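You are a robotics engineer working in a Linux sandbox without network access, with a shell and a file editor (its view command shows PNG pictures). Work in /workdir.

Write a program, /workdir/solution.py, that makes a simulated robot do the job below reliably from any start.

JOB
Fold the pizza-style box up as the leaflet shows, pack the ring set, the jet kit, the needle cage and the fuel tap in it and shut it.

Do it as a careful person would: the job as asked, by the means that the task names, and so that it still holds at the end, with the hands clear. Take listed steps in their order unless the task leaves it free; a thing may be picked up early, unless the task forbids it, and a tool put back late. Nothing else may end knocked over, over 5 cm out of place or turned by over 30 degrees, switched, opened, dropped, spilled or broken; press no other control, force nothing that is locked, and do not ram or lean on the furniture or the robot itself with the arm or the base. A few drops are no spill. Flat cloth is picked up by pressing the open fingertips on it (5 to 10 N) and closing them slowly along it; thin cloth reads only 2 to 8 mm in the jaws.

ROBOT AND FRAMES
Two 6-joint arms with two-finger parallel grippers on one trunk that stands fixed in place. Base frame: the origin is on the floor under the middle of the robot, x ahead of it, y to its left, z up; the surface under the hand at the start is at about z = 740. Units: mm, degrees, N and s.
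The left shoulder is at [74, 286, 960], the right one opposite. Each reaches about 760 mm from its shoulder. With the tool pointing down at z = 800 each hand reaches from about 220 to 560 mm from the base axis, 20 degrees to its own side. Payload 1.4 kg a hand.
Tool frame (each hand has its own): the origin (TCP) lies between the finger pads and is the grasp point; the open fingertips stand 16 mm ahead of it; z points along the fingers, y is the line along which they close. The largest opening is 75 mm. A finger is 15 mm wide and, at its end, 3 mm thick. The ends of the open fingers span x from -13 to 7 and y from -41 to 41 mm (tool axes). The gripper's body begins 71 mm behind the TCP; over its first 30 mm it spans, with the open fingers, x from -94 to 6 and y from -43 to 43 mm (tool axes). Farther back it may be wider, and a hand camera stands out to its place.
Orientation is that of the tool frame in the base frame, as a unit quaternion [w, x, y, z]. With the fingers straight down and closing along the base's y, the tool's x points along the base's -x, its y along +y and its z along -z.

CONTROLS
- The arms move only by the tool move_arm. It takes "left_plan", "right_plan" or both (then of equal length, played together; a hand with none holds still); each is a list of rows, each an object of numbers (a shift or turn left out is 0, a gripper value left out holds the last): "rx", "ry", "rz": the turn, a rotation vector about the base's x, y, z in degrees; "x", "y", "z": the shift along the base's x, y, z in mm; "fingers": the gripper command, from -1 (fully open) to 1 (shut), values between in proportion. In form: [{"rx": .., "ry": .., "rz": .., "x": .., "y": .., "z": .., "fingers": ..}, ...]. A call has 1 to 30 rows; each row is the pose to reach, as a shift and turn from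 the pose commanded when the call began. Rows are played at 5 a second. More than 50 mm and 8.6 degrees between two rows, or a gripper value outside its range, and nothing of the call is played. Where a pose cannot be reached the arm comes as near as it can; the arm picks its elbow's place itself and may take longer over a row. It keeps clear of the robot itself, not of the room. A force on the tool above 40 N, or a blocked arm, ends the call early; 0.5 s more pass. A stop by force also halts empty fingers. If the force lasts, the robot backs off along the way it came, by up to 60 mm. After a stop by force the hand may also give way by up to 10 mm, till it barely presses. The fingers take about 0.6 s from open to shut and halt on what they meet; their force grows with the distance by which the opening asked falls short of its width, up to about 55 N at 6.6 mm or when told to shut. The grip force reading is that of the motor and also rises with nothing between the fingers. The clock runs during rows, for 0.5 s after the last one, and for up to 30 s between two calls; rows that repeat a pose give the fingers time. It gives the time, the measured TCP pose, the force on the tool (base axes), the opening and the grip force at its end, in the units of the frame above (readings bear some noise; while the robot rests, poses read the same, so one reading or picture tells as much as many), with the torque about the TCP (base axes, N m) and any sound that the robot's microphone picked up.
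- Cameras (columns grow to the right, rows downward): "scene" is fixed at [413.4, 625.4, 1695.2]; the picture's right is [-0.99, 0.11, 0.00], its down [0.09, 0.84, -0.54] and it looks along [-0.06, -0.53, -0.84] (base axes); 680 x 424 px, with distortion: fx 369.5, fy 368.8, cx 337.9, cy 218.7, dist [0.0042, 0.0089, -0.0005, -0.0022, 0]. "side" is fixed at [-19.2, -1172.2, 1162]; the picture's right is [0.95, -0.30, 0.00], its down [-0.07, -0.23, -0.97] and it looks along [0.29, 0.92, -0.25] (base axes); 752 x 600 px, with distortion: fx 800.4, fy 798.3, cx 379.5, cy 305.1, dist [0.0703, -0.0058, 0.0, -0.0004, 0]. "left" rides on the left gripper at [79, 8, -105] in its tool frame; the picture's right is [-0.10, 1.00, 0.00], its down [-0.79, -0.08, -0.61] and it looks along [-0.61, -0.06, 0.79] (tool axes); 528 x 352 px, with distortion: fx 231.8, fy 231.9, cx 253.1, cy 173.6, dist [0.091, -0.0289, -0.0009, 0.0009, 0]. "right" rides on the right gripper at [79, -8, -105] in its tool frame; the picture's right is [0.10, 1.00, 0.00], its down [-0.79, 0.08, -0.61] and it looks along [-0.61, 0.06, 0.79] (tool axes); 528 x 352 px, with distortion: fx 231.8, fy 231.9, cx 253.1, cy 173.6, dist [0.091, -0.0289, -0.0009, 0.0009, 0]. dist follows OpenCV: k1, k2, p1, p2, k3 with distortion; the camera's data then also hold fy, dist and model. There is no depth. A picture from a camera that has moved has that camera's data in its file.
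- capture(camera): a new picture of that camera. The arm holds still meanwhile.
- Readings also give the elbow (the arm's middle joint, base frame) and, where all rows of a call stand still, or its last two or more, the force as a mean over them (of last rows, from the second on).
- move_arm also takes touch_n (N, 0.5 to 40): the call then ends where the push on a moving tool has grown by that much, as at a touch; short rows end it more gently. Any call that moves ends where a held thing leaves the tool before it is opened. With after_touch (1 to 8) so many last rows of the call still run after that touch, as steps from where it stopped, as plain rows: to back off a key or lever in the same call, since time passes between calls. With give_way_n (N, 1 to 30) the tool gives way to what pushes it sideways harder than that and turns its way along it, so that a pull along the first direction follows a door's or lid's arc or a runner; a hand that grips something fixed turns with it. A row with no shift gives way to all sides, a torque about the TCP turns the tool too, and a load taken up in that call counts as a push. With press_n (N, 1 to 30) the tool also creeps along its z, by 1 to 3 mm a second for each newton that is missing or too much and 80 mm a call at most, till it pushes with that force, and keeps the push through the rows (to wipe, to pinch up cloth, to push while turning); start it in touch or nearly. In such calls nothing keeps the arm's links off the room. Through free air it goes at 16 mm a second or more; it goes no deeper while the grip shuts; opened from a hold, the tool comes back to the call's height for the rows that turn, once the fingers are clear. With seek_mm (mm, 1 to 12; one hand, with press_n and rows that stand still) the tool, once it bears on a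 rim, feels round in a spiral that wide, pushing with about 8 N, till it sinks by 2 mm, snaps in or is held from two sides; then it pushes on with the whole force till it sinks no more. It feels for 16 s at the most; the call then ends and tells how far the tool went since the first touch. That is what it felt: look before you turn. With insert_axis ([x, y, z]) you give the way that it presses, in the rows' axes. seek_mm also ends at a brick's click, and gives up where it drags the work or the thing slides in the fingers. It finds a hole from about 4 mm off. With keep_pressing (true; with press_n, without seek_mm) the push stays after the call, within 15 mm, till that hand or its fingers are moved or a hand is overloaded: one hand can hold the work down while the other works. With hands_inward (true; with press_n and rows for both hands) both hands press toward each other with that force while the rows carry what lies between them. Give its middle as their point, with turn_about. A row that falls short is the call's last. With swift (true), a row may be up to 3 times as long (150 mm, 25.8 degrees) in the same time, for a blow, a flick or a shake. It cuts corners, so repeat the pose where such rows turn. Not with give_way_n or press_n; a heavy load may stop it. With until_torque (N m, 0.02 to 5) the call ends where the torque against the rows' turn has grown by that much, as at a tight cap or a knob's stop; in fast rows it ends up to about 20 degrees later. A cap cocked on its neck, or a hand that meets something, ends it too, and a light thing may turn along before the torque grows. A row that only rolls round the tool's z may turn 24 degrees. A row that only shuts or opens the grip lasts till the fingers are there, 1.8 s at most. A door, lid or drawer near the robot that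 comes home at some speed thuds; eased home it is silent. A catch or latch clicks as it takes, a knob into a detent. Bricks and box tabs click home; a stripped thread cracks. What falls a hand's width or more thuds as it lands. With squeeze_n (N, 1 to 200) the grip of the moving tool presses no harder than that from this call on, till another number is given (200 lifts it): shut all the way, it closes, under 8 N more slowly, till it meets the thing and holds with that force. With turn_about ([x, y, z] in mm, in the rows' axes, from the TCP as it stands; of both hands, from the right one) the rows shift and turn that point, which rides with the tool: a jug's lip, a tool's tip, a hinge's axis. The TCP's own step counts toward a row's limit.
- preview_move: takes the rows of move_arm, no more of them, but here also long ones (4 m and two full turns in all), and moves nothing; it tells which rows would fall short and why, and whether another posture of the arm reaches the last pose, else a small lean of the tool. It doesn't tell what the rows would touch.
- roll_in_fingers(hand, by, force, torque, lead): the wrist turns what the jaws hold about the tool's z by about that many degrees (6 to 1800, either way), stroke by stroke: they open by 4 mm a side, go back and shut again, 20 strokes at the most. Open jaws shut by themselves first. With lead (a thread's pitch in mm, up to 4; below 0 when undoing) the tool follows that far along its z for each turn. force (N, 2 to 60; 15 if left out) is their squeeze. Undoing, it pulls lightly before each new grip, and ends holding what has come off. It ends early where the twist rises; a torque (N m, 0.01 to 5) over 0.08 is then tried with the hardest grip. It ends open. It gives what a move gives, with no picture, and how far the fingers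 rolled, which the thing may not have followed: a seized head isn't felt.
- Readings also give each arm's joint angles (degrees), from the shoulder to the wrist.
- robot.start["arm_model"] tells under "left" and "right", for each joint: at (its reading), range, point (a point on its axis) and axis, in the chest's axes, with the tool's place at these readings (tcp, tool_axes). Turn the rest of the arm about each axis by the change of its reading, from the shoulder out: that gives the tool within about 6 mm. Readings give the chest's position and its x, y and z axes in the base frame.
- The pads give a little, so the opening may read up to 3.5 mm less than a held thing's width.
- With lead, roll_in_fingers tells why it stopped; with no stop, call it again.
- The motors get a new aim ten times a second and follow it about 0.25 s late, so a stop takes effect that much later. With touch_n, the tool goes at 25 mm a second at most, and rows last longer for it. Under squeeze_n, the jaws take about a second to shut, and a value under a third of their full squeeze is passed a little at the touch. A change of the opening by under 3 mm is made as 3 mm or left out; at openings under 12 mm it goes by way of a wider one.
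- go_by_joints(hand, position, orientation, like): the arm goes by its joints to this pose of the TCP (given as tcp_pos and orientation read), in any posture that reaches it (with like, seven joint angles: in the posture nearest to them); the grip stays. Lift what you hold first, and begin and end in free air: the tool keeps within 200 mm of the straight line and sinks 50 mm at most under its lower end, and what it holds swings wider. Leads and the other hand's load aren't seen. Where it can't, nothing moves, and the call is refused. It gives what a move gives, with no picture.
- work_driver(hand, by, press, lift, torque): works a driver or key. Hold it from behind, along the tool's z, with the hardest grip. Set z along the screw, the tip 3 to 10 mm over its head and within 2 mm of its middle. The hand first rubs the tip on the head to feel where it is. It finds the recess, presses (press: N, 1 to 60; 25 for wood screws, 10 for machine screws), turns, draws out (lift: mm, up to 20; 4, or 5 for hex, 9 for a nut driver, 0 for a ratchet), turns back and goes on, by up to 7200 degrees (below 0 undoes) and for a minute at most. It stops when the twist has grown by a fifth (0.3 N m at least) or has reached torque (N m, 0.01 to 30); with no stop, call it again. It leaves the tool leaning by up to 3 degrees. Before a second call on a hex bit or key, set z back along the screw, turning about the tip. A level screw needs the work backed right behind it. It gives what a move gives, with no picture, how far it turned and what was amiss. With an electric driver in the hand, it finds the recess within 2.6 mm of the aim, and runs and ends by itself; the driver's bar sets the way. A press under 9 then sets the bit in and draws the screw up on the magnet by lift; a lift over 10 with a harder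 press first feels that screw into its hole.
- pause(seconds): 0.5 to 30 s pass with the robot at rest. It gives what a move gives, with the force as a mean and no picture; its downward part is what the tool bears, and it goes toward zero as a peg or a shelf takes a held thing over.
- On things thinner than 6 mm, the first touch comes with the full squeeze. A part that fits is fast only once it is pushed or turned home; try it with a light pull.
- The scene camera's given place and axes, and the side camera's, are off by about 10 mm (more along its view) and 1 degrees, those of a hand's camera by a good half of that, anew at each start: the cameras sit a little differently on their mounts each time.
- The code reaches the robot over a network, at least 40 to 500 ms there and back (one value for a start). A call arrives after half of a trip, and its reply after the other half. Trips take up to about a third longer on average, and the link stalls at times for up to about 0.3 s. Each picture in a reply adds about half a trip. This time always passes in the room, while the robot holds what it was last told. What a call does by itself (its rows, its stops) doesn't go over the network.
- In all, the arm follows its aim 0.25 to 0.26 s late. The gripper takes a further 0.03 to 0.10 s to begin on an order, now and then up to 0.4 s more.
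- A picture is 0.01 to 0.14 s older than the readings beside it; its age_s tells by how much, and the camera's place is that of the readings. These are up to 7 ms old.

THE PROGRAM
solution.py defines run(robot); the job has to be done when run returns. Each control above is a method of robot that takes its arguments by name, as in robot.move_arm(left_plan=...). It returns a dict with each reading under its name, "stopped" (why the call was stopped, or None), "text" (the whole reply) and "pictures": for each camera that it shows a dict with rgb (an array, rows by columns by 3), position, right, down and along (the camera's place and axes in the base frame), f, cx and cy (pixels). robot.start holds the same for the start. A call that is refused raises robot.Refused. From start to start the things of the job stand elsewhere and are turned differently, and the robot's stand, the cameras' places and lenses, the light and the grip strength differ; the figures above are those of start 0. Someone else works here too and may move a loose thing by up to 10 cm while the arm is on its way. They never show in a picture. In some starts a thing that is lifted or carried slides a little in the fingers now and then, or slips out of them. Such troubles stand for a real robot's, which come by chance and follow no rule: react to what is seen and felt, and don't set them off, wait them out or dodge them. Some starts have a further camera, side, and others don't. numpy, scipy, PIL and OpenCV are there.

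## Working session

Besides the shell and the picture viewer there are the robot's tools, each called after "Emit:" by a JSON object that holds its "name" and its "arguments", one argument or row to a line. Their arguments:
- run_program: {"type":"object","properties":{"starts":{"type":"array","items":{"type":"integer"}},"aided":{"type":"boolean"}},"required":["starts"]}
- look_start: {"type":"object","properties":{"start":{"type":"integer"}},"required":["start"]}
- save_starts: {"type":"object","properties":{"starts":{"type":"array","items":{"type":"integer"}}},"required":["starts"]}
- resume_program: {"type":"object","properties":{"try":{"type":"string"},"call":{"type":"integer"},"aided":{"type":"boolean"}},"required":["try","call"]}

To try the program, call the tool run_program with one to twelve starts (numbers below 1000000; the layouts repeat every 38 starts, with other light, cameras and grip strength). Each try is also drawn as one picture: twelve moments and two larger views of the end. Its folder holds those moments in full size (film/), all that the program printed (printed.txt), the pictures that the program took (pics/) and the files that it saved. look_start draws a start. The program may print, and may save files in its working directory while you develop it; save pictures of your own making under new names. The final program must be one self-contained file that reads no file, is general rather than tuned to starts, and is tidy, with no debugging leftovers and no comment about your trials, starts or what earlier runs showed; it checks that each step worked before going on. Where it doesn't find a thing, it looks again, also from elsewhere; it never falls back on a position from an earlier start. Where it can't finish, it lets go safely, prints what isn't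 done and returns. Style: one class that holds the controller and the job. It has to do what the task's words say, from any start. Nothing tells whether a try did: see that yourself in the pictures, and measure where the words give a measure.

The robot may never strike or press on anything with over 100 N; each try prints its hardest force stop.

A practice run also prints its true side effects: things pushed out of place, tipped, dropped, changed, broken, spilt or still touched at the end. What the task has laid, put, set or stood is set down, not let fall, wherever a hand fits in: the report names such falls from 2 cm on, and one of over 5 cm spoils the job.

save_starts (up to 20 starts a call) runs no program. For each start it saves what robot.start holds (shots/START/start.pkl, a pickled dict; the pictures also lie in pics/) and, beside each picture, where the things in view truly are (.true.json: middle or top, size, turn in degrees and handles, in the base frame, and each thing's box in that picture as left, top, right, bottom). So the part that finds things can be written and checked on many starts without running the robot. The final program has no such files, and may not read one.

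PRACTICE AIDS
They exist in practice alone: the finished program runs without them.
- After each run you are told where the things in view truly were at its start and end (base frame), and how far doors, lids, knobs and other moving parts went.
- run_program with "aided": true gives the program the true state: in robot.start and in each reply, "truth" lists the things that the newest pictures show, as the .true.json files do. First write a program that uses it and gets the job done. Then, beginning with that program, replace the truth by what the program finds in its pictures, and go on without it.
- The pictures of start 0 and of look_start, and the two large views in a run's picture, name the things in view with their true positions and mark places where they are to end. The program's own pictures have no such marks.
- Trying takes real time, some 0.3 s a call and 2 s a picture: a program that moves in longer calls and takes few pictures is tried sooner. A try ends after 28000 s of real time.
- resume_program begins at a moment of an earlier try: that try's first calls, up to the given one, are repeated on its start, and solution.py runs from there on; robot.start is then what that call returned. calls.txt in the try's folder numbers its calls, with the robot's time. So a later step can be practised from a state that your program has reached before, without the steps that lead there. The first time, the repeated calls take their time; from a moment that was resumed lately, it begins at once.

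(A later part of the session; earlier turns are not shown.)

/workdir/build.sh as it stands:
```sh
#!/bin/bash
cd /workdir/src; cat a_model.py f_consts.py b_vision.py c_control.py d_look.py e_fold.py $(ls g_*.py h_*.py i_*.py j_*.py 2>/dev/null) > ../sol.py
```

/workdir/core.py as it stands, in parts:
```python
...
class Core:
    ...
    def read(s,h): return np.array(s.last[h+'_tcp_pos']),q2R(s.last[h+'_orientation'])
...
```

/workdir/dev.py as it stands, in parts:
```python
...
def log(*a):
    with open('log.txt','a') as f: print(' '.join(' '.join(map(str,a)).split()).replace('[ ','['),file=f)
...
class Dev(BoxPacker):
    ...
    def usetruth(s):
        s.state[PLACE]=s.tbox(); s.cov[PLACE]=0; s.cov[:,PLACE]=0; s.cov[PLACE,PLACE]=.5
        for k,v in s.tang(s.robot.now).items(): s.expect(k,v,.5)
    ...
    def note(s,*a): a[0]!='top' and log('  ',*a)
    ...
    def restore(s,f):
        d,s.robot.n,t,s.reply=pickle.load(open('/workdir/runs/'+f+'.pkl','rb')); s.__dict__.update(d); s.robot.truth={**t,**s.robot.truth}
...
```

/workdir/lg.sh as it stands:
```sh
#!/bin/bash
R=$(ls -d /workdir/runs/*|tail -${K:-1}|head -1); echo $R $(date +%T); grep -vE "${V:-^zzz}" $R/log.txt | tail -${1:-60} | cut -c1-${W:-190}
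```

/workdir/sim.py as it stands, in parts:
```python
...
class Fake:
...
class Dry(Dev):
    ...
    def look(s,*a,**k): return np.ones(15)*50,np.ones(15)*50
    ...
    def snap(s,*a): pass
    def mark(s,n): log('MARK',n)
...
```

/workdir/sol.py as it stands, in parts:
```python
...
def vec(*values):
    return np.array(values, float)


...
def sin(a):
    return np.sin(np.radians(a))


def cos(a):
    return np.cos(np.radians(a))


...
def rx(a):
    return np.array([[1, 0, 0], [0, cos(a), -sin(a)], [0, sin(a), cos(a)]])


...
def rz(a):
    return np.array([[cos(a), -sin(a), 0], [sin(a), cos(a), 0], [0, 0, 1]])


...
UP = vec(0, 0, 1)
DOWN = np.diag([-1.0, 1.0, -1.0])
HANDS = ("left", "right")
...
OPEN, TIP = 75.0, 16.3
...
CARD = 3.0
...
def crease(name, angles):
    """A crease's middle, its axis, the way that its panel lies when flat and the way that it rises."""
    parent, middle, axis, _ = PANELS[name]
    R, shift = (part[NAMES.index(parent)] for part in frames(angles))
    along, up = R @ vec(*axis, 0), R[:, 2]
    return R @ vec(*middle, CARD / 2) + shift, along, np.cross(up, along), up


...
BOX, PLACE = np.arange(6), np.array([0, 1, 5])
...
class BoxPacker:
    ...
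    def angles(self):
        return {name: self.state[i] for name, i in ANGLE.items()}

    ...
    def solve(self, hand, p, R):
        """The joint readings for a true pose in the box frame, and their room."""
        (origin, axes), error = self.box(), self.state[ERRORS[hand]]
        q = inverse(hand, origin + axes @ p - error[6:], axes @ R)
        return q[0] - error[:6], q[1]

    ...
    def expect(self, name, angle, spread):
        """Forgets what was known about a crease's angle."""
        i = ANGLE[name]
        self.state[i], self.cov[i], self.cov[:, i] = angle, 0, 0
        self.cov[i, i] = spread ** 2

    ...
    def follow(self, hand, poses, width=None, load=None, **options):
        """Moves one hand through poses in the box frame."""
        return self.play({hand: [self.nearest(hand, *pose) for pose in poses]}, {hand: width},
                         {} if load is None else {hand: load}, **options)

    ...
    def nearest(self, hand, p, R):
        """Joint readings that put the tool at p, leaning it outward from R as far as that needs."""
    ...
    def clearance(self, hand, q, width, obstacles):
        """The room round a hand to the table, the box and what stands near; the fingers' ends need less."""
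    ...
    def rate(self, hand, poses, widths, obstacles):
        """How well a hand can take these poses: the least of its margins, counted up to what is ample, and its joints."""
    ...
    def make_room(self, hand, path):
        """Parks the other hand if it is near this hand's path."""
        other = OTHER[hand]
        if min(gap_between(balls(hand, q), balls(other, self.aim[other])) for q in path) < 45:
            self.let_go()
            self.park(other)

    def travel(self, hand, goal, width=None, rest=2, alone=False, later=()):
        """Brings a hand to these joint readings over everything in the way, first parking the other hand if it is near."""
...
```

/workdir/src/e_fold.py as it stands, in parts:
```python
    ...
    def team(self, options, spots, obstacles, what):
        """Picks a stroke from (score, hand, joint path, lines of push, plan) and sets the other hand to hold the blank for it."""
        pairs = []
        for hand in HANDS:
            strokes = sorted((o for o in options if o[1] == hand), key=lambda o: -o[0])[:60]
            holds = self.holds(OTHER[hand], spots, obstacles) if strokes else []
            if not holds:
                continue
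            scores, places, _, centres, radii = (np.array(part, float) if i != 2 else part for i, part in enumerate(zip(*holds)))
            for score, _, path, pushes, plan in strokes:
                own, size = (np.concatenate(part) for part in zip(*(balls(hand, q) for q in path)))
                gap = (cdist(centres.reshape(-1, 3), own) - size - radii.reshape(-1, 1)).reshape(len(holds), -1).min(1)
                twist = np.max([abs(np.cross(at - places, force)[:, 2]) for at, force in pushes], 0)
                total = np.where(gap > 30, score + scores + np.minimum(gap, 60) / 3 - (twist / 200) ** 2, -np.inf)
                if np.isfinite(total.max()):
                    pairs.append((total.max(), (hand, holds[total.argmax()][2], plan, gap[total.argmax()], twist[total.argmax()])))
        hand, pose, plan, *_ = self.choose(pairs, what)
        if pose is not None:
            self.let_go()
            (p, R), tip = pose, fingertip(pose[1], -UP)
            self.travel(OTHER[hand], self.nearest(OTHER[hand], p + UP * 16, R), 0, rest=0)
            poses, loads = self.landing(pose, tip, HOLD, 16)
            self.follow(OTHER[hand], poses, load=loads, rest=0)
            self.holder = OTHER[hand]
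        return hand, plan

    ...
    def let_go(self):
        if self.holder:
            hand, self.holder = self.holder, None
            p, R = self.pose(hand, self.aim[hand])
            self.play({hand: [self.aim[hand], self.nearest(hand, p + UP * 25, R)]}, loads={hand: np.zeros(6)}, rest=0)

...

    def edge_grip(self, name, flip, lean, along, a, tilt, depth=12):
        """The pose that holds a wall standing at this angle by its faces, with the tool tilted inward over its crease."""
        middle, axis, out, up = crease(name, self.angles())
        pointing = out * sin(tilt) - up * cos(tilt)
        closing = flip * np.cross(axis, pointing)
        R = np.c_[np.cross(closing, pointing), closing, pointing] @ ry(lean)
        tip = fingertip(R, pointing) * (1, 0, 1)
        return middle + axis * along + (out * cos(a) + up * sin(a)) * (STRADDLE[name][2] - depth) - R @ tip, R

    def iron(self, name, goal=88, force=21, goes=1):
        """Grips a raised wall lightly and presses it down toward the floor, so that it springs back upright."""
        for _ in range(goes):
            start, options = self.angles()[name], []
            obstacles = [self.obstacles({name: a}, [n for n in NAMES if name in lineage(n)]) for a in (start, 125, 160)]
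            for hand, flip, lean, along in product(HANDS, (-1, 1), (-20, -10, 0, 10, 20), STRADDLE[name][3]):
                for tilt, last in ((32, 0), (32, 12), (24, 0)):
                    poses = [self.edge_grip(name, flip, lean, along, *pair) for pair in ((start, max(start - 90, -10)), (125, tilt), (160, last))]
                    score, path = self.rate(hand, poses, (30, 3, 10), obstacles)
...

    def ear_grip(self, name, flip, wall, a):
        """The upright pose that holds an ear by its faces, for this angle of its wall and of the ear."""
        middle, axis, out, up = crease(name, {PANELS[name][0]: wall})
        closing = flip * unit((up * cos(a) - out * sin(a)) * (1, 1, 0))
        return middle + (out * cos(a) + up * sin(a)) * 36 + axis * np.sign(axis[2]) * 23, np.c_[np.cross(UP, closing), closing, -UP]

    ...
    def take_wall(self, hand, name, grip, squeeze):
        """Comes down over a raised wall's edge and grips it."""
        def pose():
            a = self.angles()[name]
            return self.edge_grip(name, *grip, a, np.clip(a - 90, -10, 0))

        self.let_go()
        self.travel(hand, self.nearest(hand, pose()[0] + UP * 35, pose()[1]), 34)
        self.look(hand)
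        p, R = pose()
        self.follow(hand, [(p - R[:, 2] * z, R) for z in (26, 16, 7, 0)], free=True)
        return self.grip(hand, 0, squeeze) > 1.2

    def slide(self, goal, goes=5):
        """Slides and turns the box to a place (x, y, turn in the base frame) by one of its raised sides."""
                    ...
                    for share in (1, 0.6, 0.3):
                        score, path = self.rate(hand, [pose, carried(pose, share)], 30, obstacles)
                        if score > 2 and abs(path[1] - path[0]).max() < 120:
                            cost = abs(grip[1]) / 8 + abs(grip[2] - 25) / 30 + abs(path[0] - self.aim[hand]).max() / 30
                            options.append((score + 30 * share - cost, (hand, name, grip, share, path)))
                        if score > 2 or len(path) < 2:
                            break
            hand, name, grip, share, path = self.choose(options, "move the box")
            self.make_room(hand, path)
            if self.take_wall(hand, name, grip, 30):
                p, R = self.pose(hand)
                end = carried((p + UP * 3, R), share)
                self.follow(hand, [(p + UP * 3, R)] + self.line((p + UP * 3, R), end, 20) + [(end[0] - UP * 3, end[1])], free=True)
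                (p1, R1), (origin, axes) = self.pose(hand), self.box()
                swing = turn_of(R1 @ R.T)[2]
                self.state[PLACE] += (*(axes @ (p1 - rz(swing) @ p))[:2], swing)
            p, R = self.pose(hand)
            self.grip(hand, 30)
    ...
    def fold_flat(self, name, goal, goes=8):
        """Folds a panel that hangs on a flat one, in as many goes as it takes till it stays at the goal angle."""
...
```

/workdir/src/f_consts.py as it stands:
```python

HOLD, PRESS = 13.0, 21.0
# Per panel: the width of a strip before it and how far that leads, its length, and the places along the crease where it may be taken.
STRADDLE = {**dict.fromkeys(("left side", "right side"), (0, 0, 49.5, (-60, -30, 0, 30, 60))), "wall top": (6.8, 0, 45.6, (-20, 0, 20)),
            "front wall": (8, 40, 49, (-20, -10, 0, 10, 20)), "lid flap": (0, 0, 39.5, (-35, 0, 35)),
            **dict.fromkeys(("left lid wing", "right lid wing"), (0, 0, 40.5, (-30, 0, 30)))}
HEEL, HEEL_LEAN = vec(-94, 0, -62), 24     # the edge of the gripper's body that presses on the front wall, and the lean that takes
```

View /workdir/start0/pics/000_scene.png

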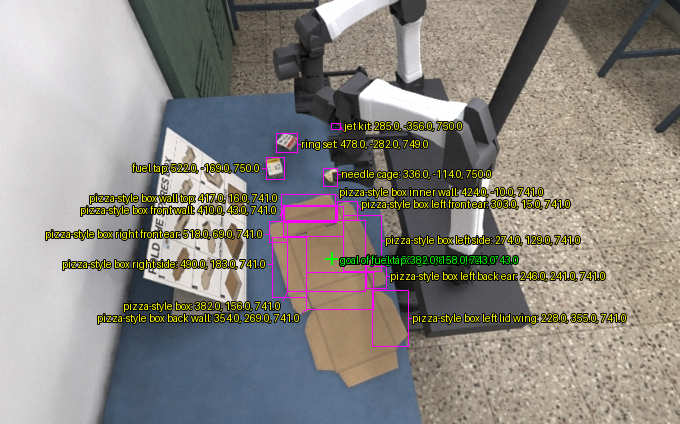

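View /workdir/v/leaf.png

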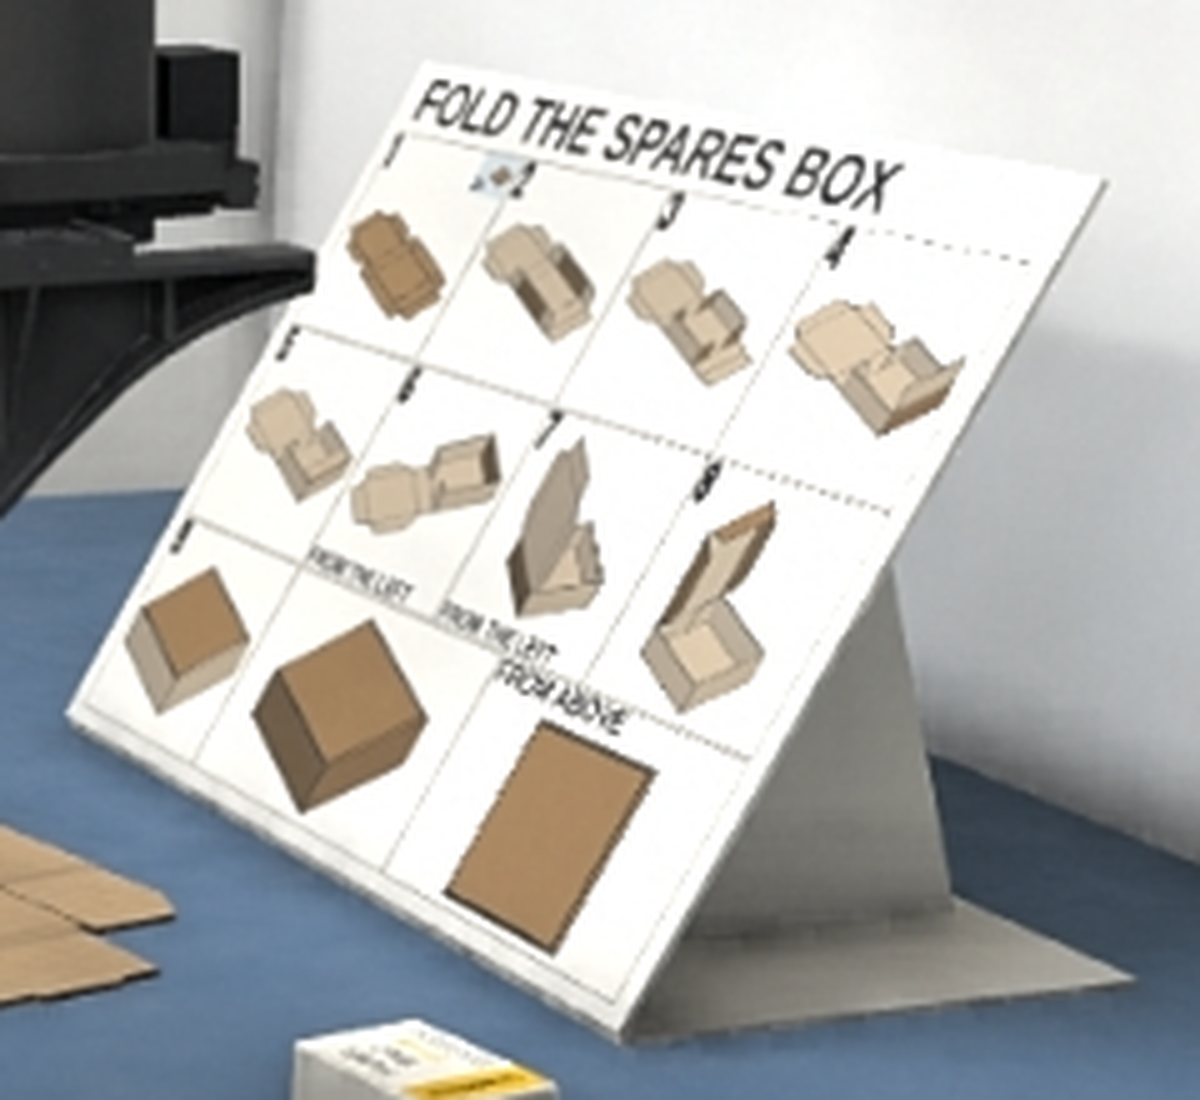

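View /workdir/runs/053_start7/film.png

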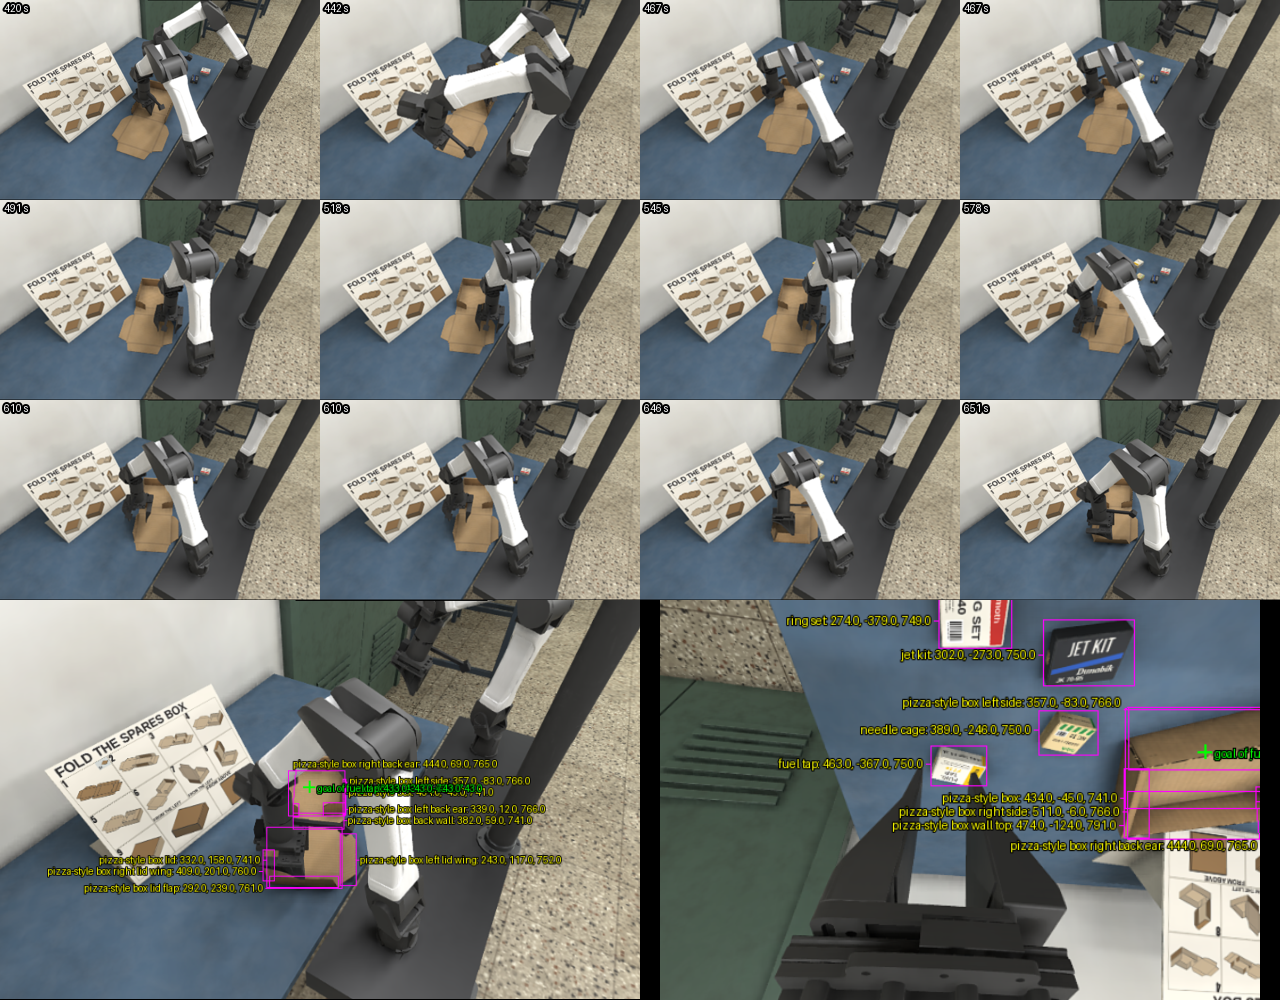

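```bash
cd /workdir && W=220 ./lg.sh 110
```

```text
/workdir/runs/053_start7 10:40:10
start 10:31:09
172 422s let_go l:[-6 118 35] e[-2.3 1.6 -8.8] a[0 0 0] F[0 0 -4] w0/39 D24 | 405 -13 11
173 424s travel r:[-176 -358 194] e[0.6 2.3 3.7] a[0 1 -1] F[4 -2 2] w30/0 D4 | 405 -13 11
choose reach the left back ear 1 4.2 right -1
174 427s travel l:[-24 427 192] e[0.3 1.3 1.6] a[0 -1 1] F[4 1 3] w0/39 D2 | 405 -13 11
175 432s travel r:[-91 124 78] e[-4.2 -0.1 -4.9] a[-1 0 1] F[-4 -4 0] w34/0 D11 | 405 -13 11
176 look right 107/167 d [1. -5.9 -2.7] boxerr [-0.1 0.1 -0.2] | 405 -13 11
177 434s turn_ear r:[-86 125 50] e[1.2 0.6 0.8] a[0 0 0] F[0 0 3] w34/0 D15 | 405 -13 11
2.4
179 442s turn_ear r:[-68 54 45] e[3.3 -2.4 -4.6] a[-1 -1 0] F[5 5 8] w2/31 D36 | 406 -15 9 LBE=151
180 446s turn_ear r:[-50 88 46] e[0.1 -2.4 -2.5] a[0 1 0] F[-5 -6 5] w2/30 D25 | 405 -15 9 LS=91 LBE=86
181 448s turn_ear r:[-47 87 103] e[2.2 -1.5 1.4] a[0 0 0] F[-1 -1 -3] w26/0 D17 | 405 -15 9 LBE=80
182 look right 167/252 d [1.3 2.8 -1.6] boxerr [0. -0.1 0.3] | 405 -15 9
choose reach the right back ear 1 9.0 left -1
183 453s travel r:[-167 -362 192] e[-1.4 0.9 2 ] a[0 1 -1] F[4 -1 2] w26/0 D3 | 405 -15 9
184 457s travel l:[83 124 75] e[-6 -0.6 -8 ] a[1 0 -1] F[-7 4 1] w34/0 D12 | 405 -15 9
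185 look left 42/96 d [2.4 -7. -2. ] boxerr [-0.1 0.1 0.5] | 405 -15 9
186 459s turn_ear l:[96 125 56] e[6.8 0.5 6.4] a[-1 0 1] F[2 -1 4] w34/0 D16 | 405 -15 9
2.0
188 467s turn_ear l:[72 46 51] e[1.1 -10.4 1 ] a[-2 -1 -1] F[4 -7 9] w2/30 D48 | 440 -27 22 RS=92 RBE=139
189 470s turn_ear l:[50 88 52] e[0.3 -3.2 3.5] a[-1 0 0] F[-5 5 8] w2/30 D28 | 440 -26 22 t2 RBE=74 BW=2
190 473s turn_ear l:[52 88 110] e[1.6 0.3 3.2] a[0 0 0] F[-1 1 -3] w26/0 D15 | 440 -27 22 RBE=72 BW=-0
191 look left 75/134 d [1.9 1.3 1.9] boxerr [-0.1 -0.2 -0. ] | 440 -27 22
MARK back call 191 10:32:51
choose reach the left lid wing 14 17.3 left 1 0 0 40
192 478s travel l:[-92 237 33] e[-1 0.1 -0.7] a[0 0 0] F[0 0 3] w75/0 D6 | 440 -27 22
193 look left 54/98 d [1.3 0.2 0.8] boxerr [-0. -0.1 0.1] | 440 -27 22
194 481s fold_flat l:[-93 238 18] e[-2.8 0.3 -0.8] a[1 0 0] F[-6 3 19] w67/9 D21 | 439 -27 23
195 485s fold_flat l:[-59 239 24] e[7 1.9 -11.3] a[-1 -2 -2] F[-3 2 21] w28/0 D66 | 438 -28 23
196 488s fold_flat l:[-86 236 58] e[-1.7 -0.9 0.3] a[0 0 0] F[3 -5 -2] w75/0 D4 | 438 -28 23
197 look left 67/112 d [-0.2 -0.7 0.2] boxerr [-0. -0. -0.2] | 438 -28 23
choose reach the left lid wing 13 20.2 left 1 0 0 40
198 491s travel l:[-92 238 32] e[-0.7 0.7 -1.6] a[0 0 0] F[2 0 3] w75/0 D5 | 438 -28 23
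199 look left 60/95 d [-2.2 0.9 -0.6] boxerr [0.1 -0. -0.2] | 438 -28 23
200 495s fold_flat l:[-92 239 17] e[-1.8 1.6 -1 ] a[0 0 0] F[-4 3 19] w67/10 D20 | 438 -28 23
201 498s fold_flat l:[-58 240 24] e[8.1 2.5 -11.3] a[-1 -2 -2] F[-3 2 21] w28/0 D65 | 437 -29 23
202 502s fold_flat l:[-86 236 59] e[-1 -0.8 0.9] a[0 0 0] F[3 -5 -2] w75/0 D3 | 437 -30 23
203 look left 61/113 d [2.1 -1.7 0.2] boxerr [-0. -0. 0.1] | 437 -30 23
choose reach the left lid wing 12 20.3 left 1 0 0 40
204 505s travel l:[-92 238 33] e[-1.3 0.8 -1 ] a[1 0 0] F[1 0 3] w75/0 D5 | 437 -30 23
205 look left 53/96 d [-0.7 1.1 -0.6] boxerr [0.1 0.1 0.1] | 437 -30 23
206 508s fold_flat l:[-92 238 17] e[-2.4 1 -1 ] a[0 1 0] F[-5 3 18] w67/12 D20 | 435 -30 23
207 512s fold_flat l:[-58 239 23] e[8.1 2 -11.7] a[-1 -2 -2] F[-4 2 20] w28/0 D64 | 434 -31 23
208 516s fold_flat l:[-85 236 58] e[-0.2 -1.6 0.9] a[0 0 0] F[3 -4 -1] w75/0 D2 | 434 -31 23
209 look left 72/112 d [1.6 1.5 0.7] boxerr [0. -0.1 0.2] | 434 -31 23
choose reach the left lid wing 12 20.2 left 1 0 0 40
210 518s travel l:[-92 239 34] e[-0.4 1.3 0.2] a[0 0 0] F[1 0 3] w75/0 D6 | 434 -31 23
211 look left 51/97 d [0.5 0.5 -0.6] boxerr [-0.1 0.1 0.1] | 434 -31 23
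212 522s fold_flat l:[-93 239 17] e[-2.8 1.4 -1.4] a[1 0 0] F[-5 3 17] w66/7 D19 | 432 -32 23
213 526s fold_flat l:[-58 240 22] e[8 2.5 -13.3] a[-1 -2 -3] F[-4 3 20] w23/0 D63 | 432 -33 24
214 529s fold_flat l:[-85 236 59] e[-0.4 -1.3 0.7] a[0 0 0] F[4 -5 -2] w75/0 D3 | 432 -33 24
215 look left 66/112 d [-0.5 -1.3 0.4] boxerr [0. 0. -0.3] | 432 -33 24
choose reach the left lid wing 12 20.2 left 1 0 0 40
216 532s travel l:[-90 238 34] e[0.7 0.9 -0.1] a[0 0 0] F[1 0 3] w75/0 D6 | 432 -33 24
217 look left 65/98 d [-1.9 -0. -0.4] boxerr [0. 0.1 -0.2] | 432 -33 24
218 536s fold_flat l:[-92 238 17] e[-2 0.3 -0.9] a[0 0 0] F[-4 2 17] w66/8 D20 | 430 -34 24
219 539s fold_flat l:[-59 239 25] e[6.9 1.6 -9.8] a[-1 -2 -2] F[-4 2 20] w33/0 D65 | 430 -35 24 LW=7
220 543s fold_flat l:[-86 236 58] e[-1 -1.5 1 ] a[0 0 0] F[4 -5 -1] w75/0 D3 | 430 -35 24
221 look left 65/110 d [0.3 -1.2 0.5] boxerr [0. -0. -0.1] | 430 -35 24
choose reach the left lid wing 10 20.3 left 1 0 0 40
222 545s travel l:[-92 237 34] e[-1.1 -0.1 -0.1] a[0 0 0] F[2 1 3] w75/0 D6 | 430 -35 24
223 look left 62/96 d [-1.8 0.5 -0.7] boxerr [0.1 0.2 -0.1] | 430 -35 24
224 549s fold_flat l:[-93 238 17] e[-3.3 0.6 -1.3] a[0 0 0] F[-5 3 19] w66/10 D19 | 428 -35 24
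225 553s fold_flat l:[-71 240 29] e[-5.3 3.1 -5.4] a[0 1 -1] F[-5 2 20] w45/4 D76 | 429 -36 23 LW=70
226 556s fold_flat l:[-84 236 60] e[-0.7 -0.8 -0.1] a[0 0 0] F[4 -5 -2] w74/0 D3 | 433 -37 22 LW=33
227 look left 53/88 d [0.6 -0.3 0.9] boxerr [0. -0. 0.1] | 433 -37 22
FAIL fold the left lid wing
choose reach the right lid wing 21 18.1 left -1 0 -30 40
228 560s travel l:[93 270 33] e[1.4 2.2 -0.8] a[0 0 0] F[1 -1 2] w74/0 D10 | 433 -37 22
229 look left 49/93 d [-3. -1.4 -1.2] boxerr [0.1 0.1 -0.1] | 433 -37 22
230 564s fold_flat l:[91 270 17] e[0.7 2.7 -2.8] a[2 -1 0] F[2 -2 17] w64/0 D35 | 433 -37 22
231 568s fold_flat l:[52 272 14] e[-14.1 5.5 -22.7] a[-2 4 1] F[4 -1 13] w1/0 D72 | 432 -37 22
232 571s fold_flat l:[87 266 59] e[2.5 -0.6 0.4] a[0 -1 0] F[-6 4 1] w75/0 D4 | 432 -37 22
233 look left 63/111 d [-1.4 0.8 0.2] boxerr [-0.1 0. 0. ] | 432 -37 22
choose reach the right lid wing 21 20.3 left -1 0 -30 40
234 574s travel l:[92 268 33] e[0.5 0.7 -0.2] a[0 0 0] F[-6 3 1] w75/0 D9 | 432 -37 22
235 look left 45/92 d [3.3 -1.9 -0.4] boxerr [-0. 0.2 0.5] | 432 -37 22
236 578s fold_flat l:[90 268 15] e[0.2 0.7 -3.9] a[0 0 0] F[5 -2 16] w67/9 D33 | 432 -37 22
237 583s fold_flat l:[69 267 29] e[0.7 0.6 0.4] a[0 0 0] F[0 -1 2] w35/7 D0 | 430 -42 25 RW=46 ['stopped in row 14 (left hand): the held thing left the tool; the commanded pose is now the measured one']
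238 586s fold_flat l:[81 270 54] e[-3.6 2.8 -4.8] a[0 1 -1] F[-7 4 1] w75/0 D3 | 429 -42 26 RW=27
239 look left 51/96 d [-3.5 1.8 1.6] boxerr [0.1 0. -0.6] | 429 -42 26
choose reach the right lid wing 18 20.6 left -1 0 0 40
240 591s fold_flat l:[81 235 18] e[-4.8 -2.4 -0.6] a[0 1 0] F[4 -3 18] w66/5 D33 | 429 -42 26 RW=30
241 595s fold_flat l:[47 238 20] e[-4.4 0.2 -4.8] a[-1 0 1] F[-1 -2 25] w21/0 D83 | 429 -42 26 RW=129
242 599s fold_flat l:[66 238 72] e[-1.2 0.5 0.5] a[0 0 0] F[-6 5 0] w75/0 D3 | 428 -42 26 RW=69
243 look left 43/84 d [-0.5 2.3 -0.5] boxerr [0.1 -0.1 -0.5] | 428 -42 26
choose reach the right lid wing 18 20.5 left -1 0 0 40
244 607s fold_flat l:[29 237 21] e[-4.6 -0.5 -4.6] a[0 0 1] F[-3 -1 18] w19/0 D61 | 428 -42 26 RW=159
245 610s fold_flat l:[67 238 77] e[-0.3 0.4 0.7] a[0 0 0] F[-6 5 1] w75/0 D4 | 428 -42 26 RW=84
246 look left 58/82 d [-1.9 -0.5 -1.7] boxerr [0.1 0. -0. ] | 428 -42 26
choose reach the lid flap 6 16.6 left -1 0 0 40
247 616s travel l:[0 322 34] e[-0.9 0.9 -1.6] a[-1 0 0] F[-1 -1 4] w75/0 D5 | 428 -42 26
248 look left 47/83 d [3.9 -0.9 0.6] boxerr [-0. 0. 0.4] | 428 -42 26
249 620s fold_flat l:[-1 323 16] e[-1.5 3 -1.2] a[1 0 0] F[-3 4 19] w66/10 D19 | 427 -40 26
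250 623s fold_flat l:[0 301 29] e[-1.1 4.9 -5.3] a[2 -3 2] F[-6 8 22] w46/2 D80 | 430 -43 27 RW=79 FL=61
251 627s fold_flat l:[2 315 58] e[0.8 0 0.6] a[0 0 0] F[4 -3 -2] w75/0 D3 | 435 -48 27 RW=74 FL=29
252 look left 62/74 d [1. -1.7 -0.8] boxerr [-0. 0.1 -0. ] | 435 -48 27
choose reach the lid flap 8 18.7 left -1 0 0 40
253 632s fold_flat l:[0 315 17] e[-0.6 0.2 -3.2] a[0 0 0] F[-2 4 16] w66/6 D26 | 435 -47 27
254 635s fold_flat l:[-2 280 16] e[-2.7 -2.3 -10.8] a[-1 -1 3] F[-2 6 22] w15/0 D81 | 434 -47 27 FL=140
255 639s fold_flat l:[1 299 72] e[0.1 0 -0.2] a[0 0 0] F[4 -3 -2] w75/0 D4 | 435 -47 27 FL=74
256 look left 63/90 d [-0.8 -0.9 -1.7] boxerr [-0. 0.1 -0.2] | 435 -47 27
choose reach the lid flap 9 20.1 left -1 0 0 40
257 646s fold_flat l:[-3 264 16] e[-3.9 -1 -10.2] a[1 -1 2] F[1 -6 18] w24/0 D76 | 434 -45 27 FL=148
258 650s fold_flat l:[1 299 76] e[0.1 0.1 0.7] a[0 0 0] F[5 -5 -2] w75/0 D3 | 434 -45 27 FL=79
259 look left 62/94 d [-1.8 0. -0.3] boxerr [0. 0. -0.2] | 434 -45 27
MARK wings call 259 10:38:16
```

```bash
cd /workdir && python3 - <<'E'
import re
p='src/e_fold.py'; s=open(p).read()
s=s.replace('''    def edge_grip(self, name, flip, lean, along, a, tilt, depth=12):
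        """The pose that holds a wall standing at this angle by its faces, with the tool tilted inward over its crease."""
        middle, axis, out, up = crease(name, self.angles())
''','''    def edge_grip(self, name, flip, lean, along, a, tilt, depth=12, angles={}):
        """The pose that holds a wall standing at this angle by its faces, with the tool tilted inward over its crease."""
        middle, axis, out, up = crease(name, angles)
''')
# drop iron
a=s.index('    def iron('); b=s.index('    def ear_grip(')
open('src/old_iron.txt','w').write(s[a:b]); s=s[:a]+s[b:]
open(p,'w').write(s)
E
cat > src/h_lid.py <<'E'

    def raise_lid(self):
        """Takes the lid by its flap and stands it up with the back wall."""
        flap = self.angles()["lid flap"]
        steps = [(a, 20 * min(1, a / 40), max(flap - 20, flap - a)) for a in np.linspace(0, 84, 13)]

        def poses(grip):
            return [self.edge_grip("lid flap", *grip, f, f - 90, 16, {"back wall": wall, "lid": lid}) for wall, lid, f in steps]

        picks = 0, 6, 12
        obstacles = [self.obstacles(dict(zip(("back wall", "lid", "lid flap"), steps[i])), ["lid flap", "lid"]) for i in picks]
        options = []
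        for hand, *grip in product(HANDS, (-1, 1), (-30, -15, 0, 15, 30), (0,)):
            score, path = self.rate(hand, [poses(grip)[i] for i in picks], 20, obstacles)
            if score > 0:
                options.append((score - abs(grip[1]) / 10, hand, path, [(vec(0, 200, 0), vec(0, 1, 0))], grip))
        hand, grip = self.team(options, [vec(x, y, CARD) for x in (-20, 0, 20) for y in (-50, -20)], obstacles[-1:], "reach the lid with both hands")
        self.note(hand, grip)
        self.take_wall(hand, "lid flap", grip, 30)
        self.follow(hand, poses(grip)[1:], rest=2)
        self.snap("scene")
        self.follow(hand, poses(grip)[-2:5:-1])
        p, R = self.pose(hand)
        self.follow(hand, [(p - R[:, 2] * z, R) for z in (0, 0, 15, 35, 55)], 30, free=True, squeeze_n=200)
        self.expect("back wall", 35, 12)
        self.expect("lid", 3, 8)
        self.look(hand)

    def pointer(self, tip, tilt, roll):
        """The pose whose fingertips lie at a place, pointing down and by the tilt toward the lid's crease."""
        R = rx(tilt) @ rz(roll) @ DOWN
        return tip - R @ (0, 0, TIP), R

    def on_lid(self, wall, lid, reach, off):
        """The place so far along the lid from its crease and so far off its outer face."""
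        middle, _, out, up = crease("lid", {"back wall": wall})
        return middle + (out * cos(lid) + up * sin(lid)) * reach + (out * sin(lid) - up * cos(lid)) * (off + CARD / 2)

    def pusher(self, total, off=0):
        wall = min(np.interp(total, (0, 40, 110), (0, 40, 90)), 90)
        tilt = -np.interp(total, (30, 90), (55, 30))
        pointing, behind = rx(tilt) @ -UP, rx(tilt) @ vec(0, 1, 0)
        if total < 120:
            tip = self.on_lid(wall, total - wall, 174, off) + pointing * 28 + behind * 6
        else:
            tip = self.on_lid(wall, total - wall, np.interp(total, (120, 165), (146, 115)), off + np.interp(total, (120, 180), (6, 3)))
        return self.pointer(tip, tilt, 90)
E
./build.sh
cat > solution.py <<'E'
import sys; sys.path.insert(0,'/workdir')
from dev import *
def run(robot):
    s=Dev(robot); s.restore('053_start7/wings'); s.usetruth()
    for n,g in (('left lid wing',90),('right lid wing',90)):
        try: s.fold_flat(n,g,3)
        except Unfinished as e: log('FAIL',e)
    s.slide(vec(400,30,8))
    s.mark('wings')
    s.raise_lid()
    s.mark('raised')
E
cat > /tmp/dry.py <<'E'
import sys; sys.path.insert(0,'/workdir')
from sim import *
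import os; os.chdir('/tmp'); open('log.txt','w')
s=Dry(Fake(7)); s.restore('053_start7/wings'); s.state[PLACE]=400,30,8
s.expect('left lid wing',88,1)
try:
    s.raise_lid()
    for t in (30,50,70,90,110,120,140,160,180):
        p,R=s.pusher(t); log(t,p,*s.solve('left',p,R))
    for roll in (-90,0,90,180):
      for tilt in (35,45,60):
        log(roll,tilt,*s.solve('right',*s.pointer(vec(0,-80,70),tilt,roll)))
finally: print(open('log.txt').read())
E
python3 /tmp/dry.py
```

```text
start 10:45:28
strokes [0, 0]
Traceback (most recent call last):
  File "/tmp/dry.py", line 7, in <module>
    s.raise_lid()
    ~~~~~~~~~~~^^
  File "/workdir/sol.py", line 1094, in raise_lid
    hand, grip = self.team(options, [vec(x, y, CARD) for x in (-20, 0, 20) for y in (-50, -20)], obstacles[-1:], "reach the lid with both hands")
                 ~~~~~~~~~^^^^^^^^^^^^^^^^^^^^^^^^^^^^^^^^^^^^^^^^^^^^^^^^^^^^^^^^^^^^^^^^^^^^^^^^^^^^^^^^^^^^^^^^^^^^^^^^^^^^^^^^^^^^^^^^^^^^^^^
  File "/workdir/dev.py", line 57, in team
    log('  strokes',[sum(o[1]==h for o in options) for h in HANDS]); return super().team(options,*a)
                                                                            ~~~~~~~~~~~~^^^^^^^^^^^^
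  File "/workdir/sol.py", line 767, in team
    hand, pose, plan, *_ = self.choose(pairs, what)
                           ~~~~~~~~~~~^^^^^^^^^^^^^
  File "/workdir/dev.py", line 55, in choose
    o=super().choose(options,what); log('  choose',what,len(options),round(max(x[0] for x in options),1),*[np.round(x[0]) if isinstance(x,tuple) and np.ndim(x[0])==1 else round(x) if isinstance(x,float) else x for x in o if isinstance(x,(str,float,int)) or isinstance(x,tuple) and np.ndim(x[0])==1]); return o
  File "/workdir/sol.py", line 720, in choose
    raise Unfinished(what)
sol.Unfinished: reach the lid with both hands
```

```bash
cd /workdir && cat > /tmp/dry.py <<'E'
import sys; sys.path.insert(0,'/workdir')
from sim import *
import os; os.chdir('/tmp'); open('log.txt','w')
s=Dry(Fake(7)); s.restore('053_start7/wings'); s.state[PLACE]=400,30,8
s.expect('left lid wing',88,1)
try:
    for flip in (-1,1):
      for lean in (-30,0,30):
        for wall,lid,f in ((0,0,79),(42,20,59),(60,20,59),(84,10,59),(84,20,59)):
            p,R=s.edge_grip('lid flap',flip,lean,0,f,f-90,16,{'back wall':wall,'lid':lid}); q,room=s.solve('left',p,R)
            log(flip,lean,wall,lid,p.round(),q.round(),round(room),round(s.clearance('left',q,20,s.obstacles({'back wall':wall,'lid':lid,'lid flap':f},['lid','lid flap']))))
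    for t in (30,50,70,90,110,120,140,160,180):
        p,R=s.pusher(t); log(t,p,*s.solve('left',p,R))
    for roll in (-90,0,90,180):
      for tilt in (35,45,60):
        log(roll,tilt,*s.solve('right',*s.pointer(vec(0,-80,70),tilt,roll)))
finally: print(open('log.txt').read())
E
python3 /tmp/dry.py
```

```text
start 10:45:40
-1 -30 0 0 [3. 321. 41.] [-16. 40. 101. 72. 82. 167.] -51 33
-1 -30 42 20 [3. 188. 221.] [22. 45. 56. 123. 95. -139.] -32 33
-1 -30 60 20 [3. 115. 240.] [34. 72. 13. 152. 96. -121.] -62 20
-1 -30 84 10 [3. 48. 241.] [41. 78. 13. 157. 95. -109.] -96 -11
-1 -30 84 20 [3. 16. 229.] [43. 83. 13. 161. 94. -102.] -124 -13
-1 0 0 0 [-1. 321. 41.] [-18. 18. 136. 30. 77. 170.] -53 33
-1 0 42 20 [-1. 188. 221.] [30. 20. 92. 91. 111. -138.] -18 33
-1 0 60 20 [-1. 116. 240.] [43. 46. 57. 121. 116. -119.] -30 33
-1 0 84 10 [-1. 49. 240.] [49. 76. 13. 152. 116. -107.] -62 22
-1 0 84 20 [-1. 17. 229.] [52. 82. 13. 158. 116. -101.] -72 4
-1 30 0 0 [-4. 321. 41.] [-19. 17. 166. -29. 74. 175.] -59 7
-1 30 42 20 [-4. 188. 221.] [38. -0. 123. 58. 130. -143.] -23 15
-1 30 60 20 [-4. 116. 240.] [50. 26. 95. 90. 138. -123.] -4 15
-1 30 84 10 [-4. 49. 240.] [56. 50. 64. 119. 139. -109.] -29 15
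-1 30 84 20 [-4. 17. 229.] [58. 69. 39. 140. 139. -102.] -49 15
1 -30 0 0 [-3. 321. 41.] [-18. 13. 146. -6. 74. -4.] 28 8
1 -30 42 20 [-3. 188. 221.] [31. 12. 101. 62. 130. 27.] 29 33
1 -30 60 20 [-3. 115. 240.] [43. 39. 66. 97. 141. 47.] -7 33
1 -30 84 10 [-3. 48. 241.] [49. 74. 13. 140. 144. 63.] -50 22
1 -30 84 20 [-3. 16. 229.] [52. 81. 13. 150. 145. 73.] -69 6
1 0 0 0 [1. 321. 41.] [-16. 32. 112. 39. 77. -8.] 40 33
1 0 42 20 [1. 188. 221.] [22. 36. 67. 96. 114. 34.] -6 33
1 0 60 20 [1. 116. 240.] [34. 70. 13. 137. 121. 53.] -47 31
1 0 84 10 [1. 49. 240.] [41. 77. 13. 148. 123. 68.] -90 1
1 0 84 20 [1. 17. 229.] [44. 83. 13. 155. 123. 76.] -121 -12
1 30 0 0 [4. 321. 41.] [-13. 60. 74. 79. 81. -11.] 12 12
1 30 42 20 [4. 188. 221.] [15. 72. 13. 137. 100. 35.] -47 16
1 30 60 20 [4. 116. 240.] [25. 76. 13. 147. 103. 54.] -67 -8
1 30 84 10 [4. 49. 240.] [32. 81. 13. 154. 103. 68.] -117 -13
1 30 84 20 [4. 17. 229.] [35. 85. 13. 159. 102. 76.] -142 -16
30 [0. 279.2 100. ] [-32.2 42.5 110.1 58.3 39.1 52. ] 32.09159010021909
50 [0. 233.5 157.3] [-22.5 23.5 116.6 55.4 43. 69.4] 34.96290398770323
70 [0. 173.4 194.5] [-8.7 11.5 116.9 53.1 49.7 89.1] 27.28221765839514
90 [0. 104.5 209.8] [7.1 9.1 111.6 51.9 59.4 107.1] 9.245793270089806
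110 [0. 32.8 201.3] [18.8 13.9 108.2 44.6 61.9 120. ] -3.6091898392267012
120 [0. 33.2 194.7] [18.7 14.4 109.2 43.1 61.9 119.9] -3.5449600543555704
140 [0. 2.6 154.5] [23.1 20.6 111. 33. 63.1 124.6] -8.192553804894658
160 [0. -9.7 110.2] [24.7 27. 113.5 23.4 63.6 126.3] -9.921139524893334
180 [0. -15.2 69. ] [25.4 33.5 115. 15.1 63.8 127.1] -10.678819282709298
-90 35 [16.4 35.6 108.5 26.7 52.9 100.7] 17.224608621928
-90 45 [13.5 39.1 110. 22. 42.8 98.3] 19.587533932242735
-90 60 [10.5 46.3 110.2 15.4 27.6 95.9] 22.047233890760083
0 35 [20.2 41.1 91.7 35.5 53.4 15.3] 27.56487837637915
0 45 [17.1 42.3 94.8 30.5 43.2 13.3] 29.11403593292679
0 60 [13.2 46.5 97.4 23.4 27.9 11.1] 28.479447721366633
90 35 [26.7 31.1 102.6 30.3 54.6 -67.1] 33.029810731879735
90 45 [22.7 30.8 107.1 24.4 44.4 -69.2] 35.27781524178762
90 60 [17.1 33.2 112. 15.7 28.8 -71.4] 29.363703382621473
180 35 [23.5 25.1 119.4 21.6 54. -160.9] -42.7966665305716
180 45 [19.5 27.1 122.4 15.7 43.7 -163.4] -45.28787338716859
180 60 [14.7 32.8 125. 7. 28.2 -166. ] -47.918653874249
```

```bash
cd /workdir && python3 - <<'E'
p='src/h_lid.py'; s=open(p).read()
s=s.replace('''steps = [(a, 20 * min(1, a / 40), max(flap - 20, flap - a)) for a in np.linspace(0, 84, 13)]''','''steps = [(a, 8 * min(1, a / 40), max(flap - 20, flap - a)) for a in np.linspace(0, 64, 13)]''')
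s=s.replace("self.follow(hand, poses(grip)[-2:5:-1])","self.follow(hand, poses(grip)[-2:4:-1])")
s=s.replace('self.expect("back wall", 35, 12)','self.expect("back wall", 25, 12)')
s=s.replace("pointing * 28 + behind * 6","pointing * 28 + behind * 9").replace("(120, 180), (6, 3)","(120, 150), (9, 3)").replace("self.pointer(tip, tilt, 90)","self.pointer(tip, tilt, 0)")
open(p,'w').write(s)
E
./build.sh; cat > /tmp/dry.py <<'E'
import sys; sys.path.insert(0,'/workdir')
from sim import *
import os; os.chdir('/tmp'); open('log.txt','w')
s=Dry(Fake(7)); s.restore('053_start7/wings'); s.state[PLACE]=400,30,8
s.expect('left lid wing',88,1)
try:
    s.raise_lid()
    for t in (20,30,50,70,90,110,120,140,160,180):
        p,R=s.pusher(t); log(t,p,*s.solve('left',p,R))
finally: print(open('log.txt').read())
E
python3 /tmp/dry.py
```

```text
start 10:46:02
strokes [1, 0]
choose reach the lid with both hands 1 30.3 left [2. -22. 20.] 68 0
3 travel right 13 [1. -21. 35.] [38. 44. 90. 28. 86. 41.] room 26 gap 131 clr 24
6 team right 10 [1. -21. 19.] [38. 46. 91. 25. 86. 41.] room 28 gap 133 clr 21
left [1, -30, 0]
7 let_go right 2 [1. -21. 44.] [38. 43. 90. 29. 86. 41.] room 28 gap 132 clr 21
10 travel left 8 [-3. 320. 80.] [-17. 4. 143. 6. 75. -4.] room 32 gap 133 clr 13
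12 take_wall left 4 [-3. 320. 45.] [-17. 12. 146. -5. 75. -4.] room 28 gap 244 clr 5
16 raise_lid left 12 [-3. 139. 240.] [39. 27. 80. 83. 137. 39.] room 5 gap 54 clr 4
18 raise_lid left 7 [-3. 280. 155.] [-1. -7. 133. 27. 93. 5.] room 15 gap 85 clr 71
20 raise_lid left 5 [-31. 279. 202.] [0. -17. 129. 40. 94. 6.] room 42 gap 212 clr 71
20 [0. 297.1 62.2] [-28.4 47.5 99.6 59.9 37.3 -32.7] 30.51643524244811
30 [0. 281. 97.6] [-25.9 40.8 101.5 61.8 36.3 -29.2] 28.561376834183108
50 [0. 235.5 155.1] [-16.3 25.5 105.1 58.6 41.8 -11.8] 31.758016444971446
70 [0. 175.7 192.7] [-3.4 17.8 102.6 56.8 50. 5.8] 33.564771313516246
90 [0. 107.1 208.3] [10.5 18.8 94.7 57.3 60. 21. ] 30.905008725581908
110 [0. 35.4 199.8] [20.3 24.4 89.2 52.3 62.3 31.7] 28.159362871025394
120 [0. 35.8 196.2] [20.3 24.5 89.9 51.6 62.3 31.6] 28.491871807799676
140 [0. 2.6 154.5] [24.3 30.2 91.4 42.6 63.4 35.8] 29.251858553227912
160 [0. -10. 109.3] [25.7 35.3 94.3 33.9 63.9 37.3] 30.72965645064697
180 [0. -15.2 69. ] [26.3 40.2 96.4 26.7 64.1 37.9] 31.74983779620014
```

```bash
cd /workdir && python3 - <<'E'
p='src/e_fold.py'; s=open(p).read()
s=s.replace('''        self.let_go()
        self.travel(hand, self.nearest(hand, pose()[0] + UP * 35''','''        self.travel(hand, self.nearest(hand, pose()[0] + UP * 35''')
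s=s.replace('''            self.make_room(hand, path)
            if self.take_wall''','''            self.let_go()
            self.make_room(hand, path)
            if self.take_wall''')
open(p,'w').write(s)
E
./build.sh; python3 /tmp/dry.py | head -12
```

```text
start 10:46:11
strokes [1, 0]
choose reach the lid with both hands 1 30.3 left [2. -22. 20.] 68 0
3 travel right 13 [1. -21. 35.] [38. 44. 90. 28. 86. 41.] room 26 gap 131 clr 24
6 team right 10 [1. -21. 19.] [38. 46. 91. 25. 86. 41.] room 28 gap 133 clr 21
left [1, -30, 0]
9 travel left 8 [-3. 320. 80.] [-17. 4. 143. 6. 75. -4.] room 32 gap 138 clr 13
11 take_wall left 4 [-3. 320. 45.] [-17. 12. 146. -5. 75. -4.] room 28 gap 244 clr 5
14 raise_lid left 12 [-3. 139. 240.] [39. 27. 80. 83. 137. 39.] room 5 gap 68 clr 4
17 raise_lid left 7 [-3. 280. 155.] [-1. -7. 133. 27. 93. 5.] room 15 gap 98 clr 71
19 raise_lid left 5 [-31. 279. 202.] [0. -17. 129. 40. 94. 6.] room 42 gap 221 clr 71
20 [0. 297.1 62.2] [-28.4 47.5 99.6 59.9 37.3 -32.7] 30.51643524244811
```

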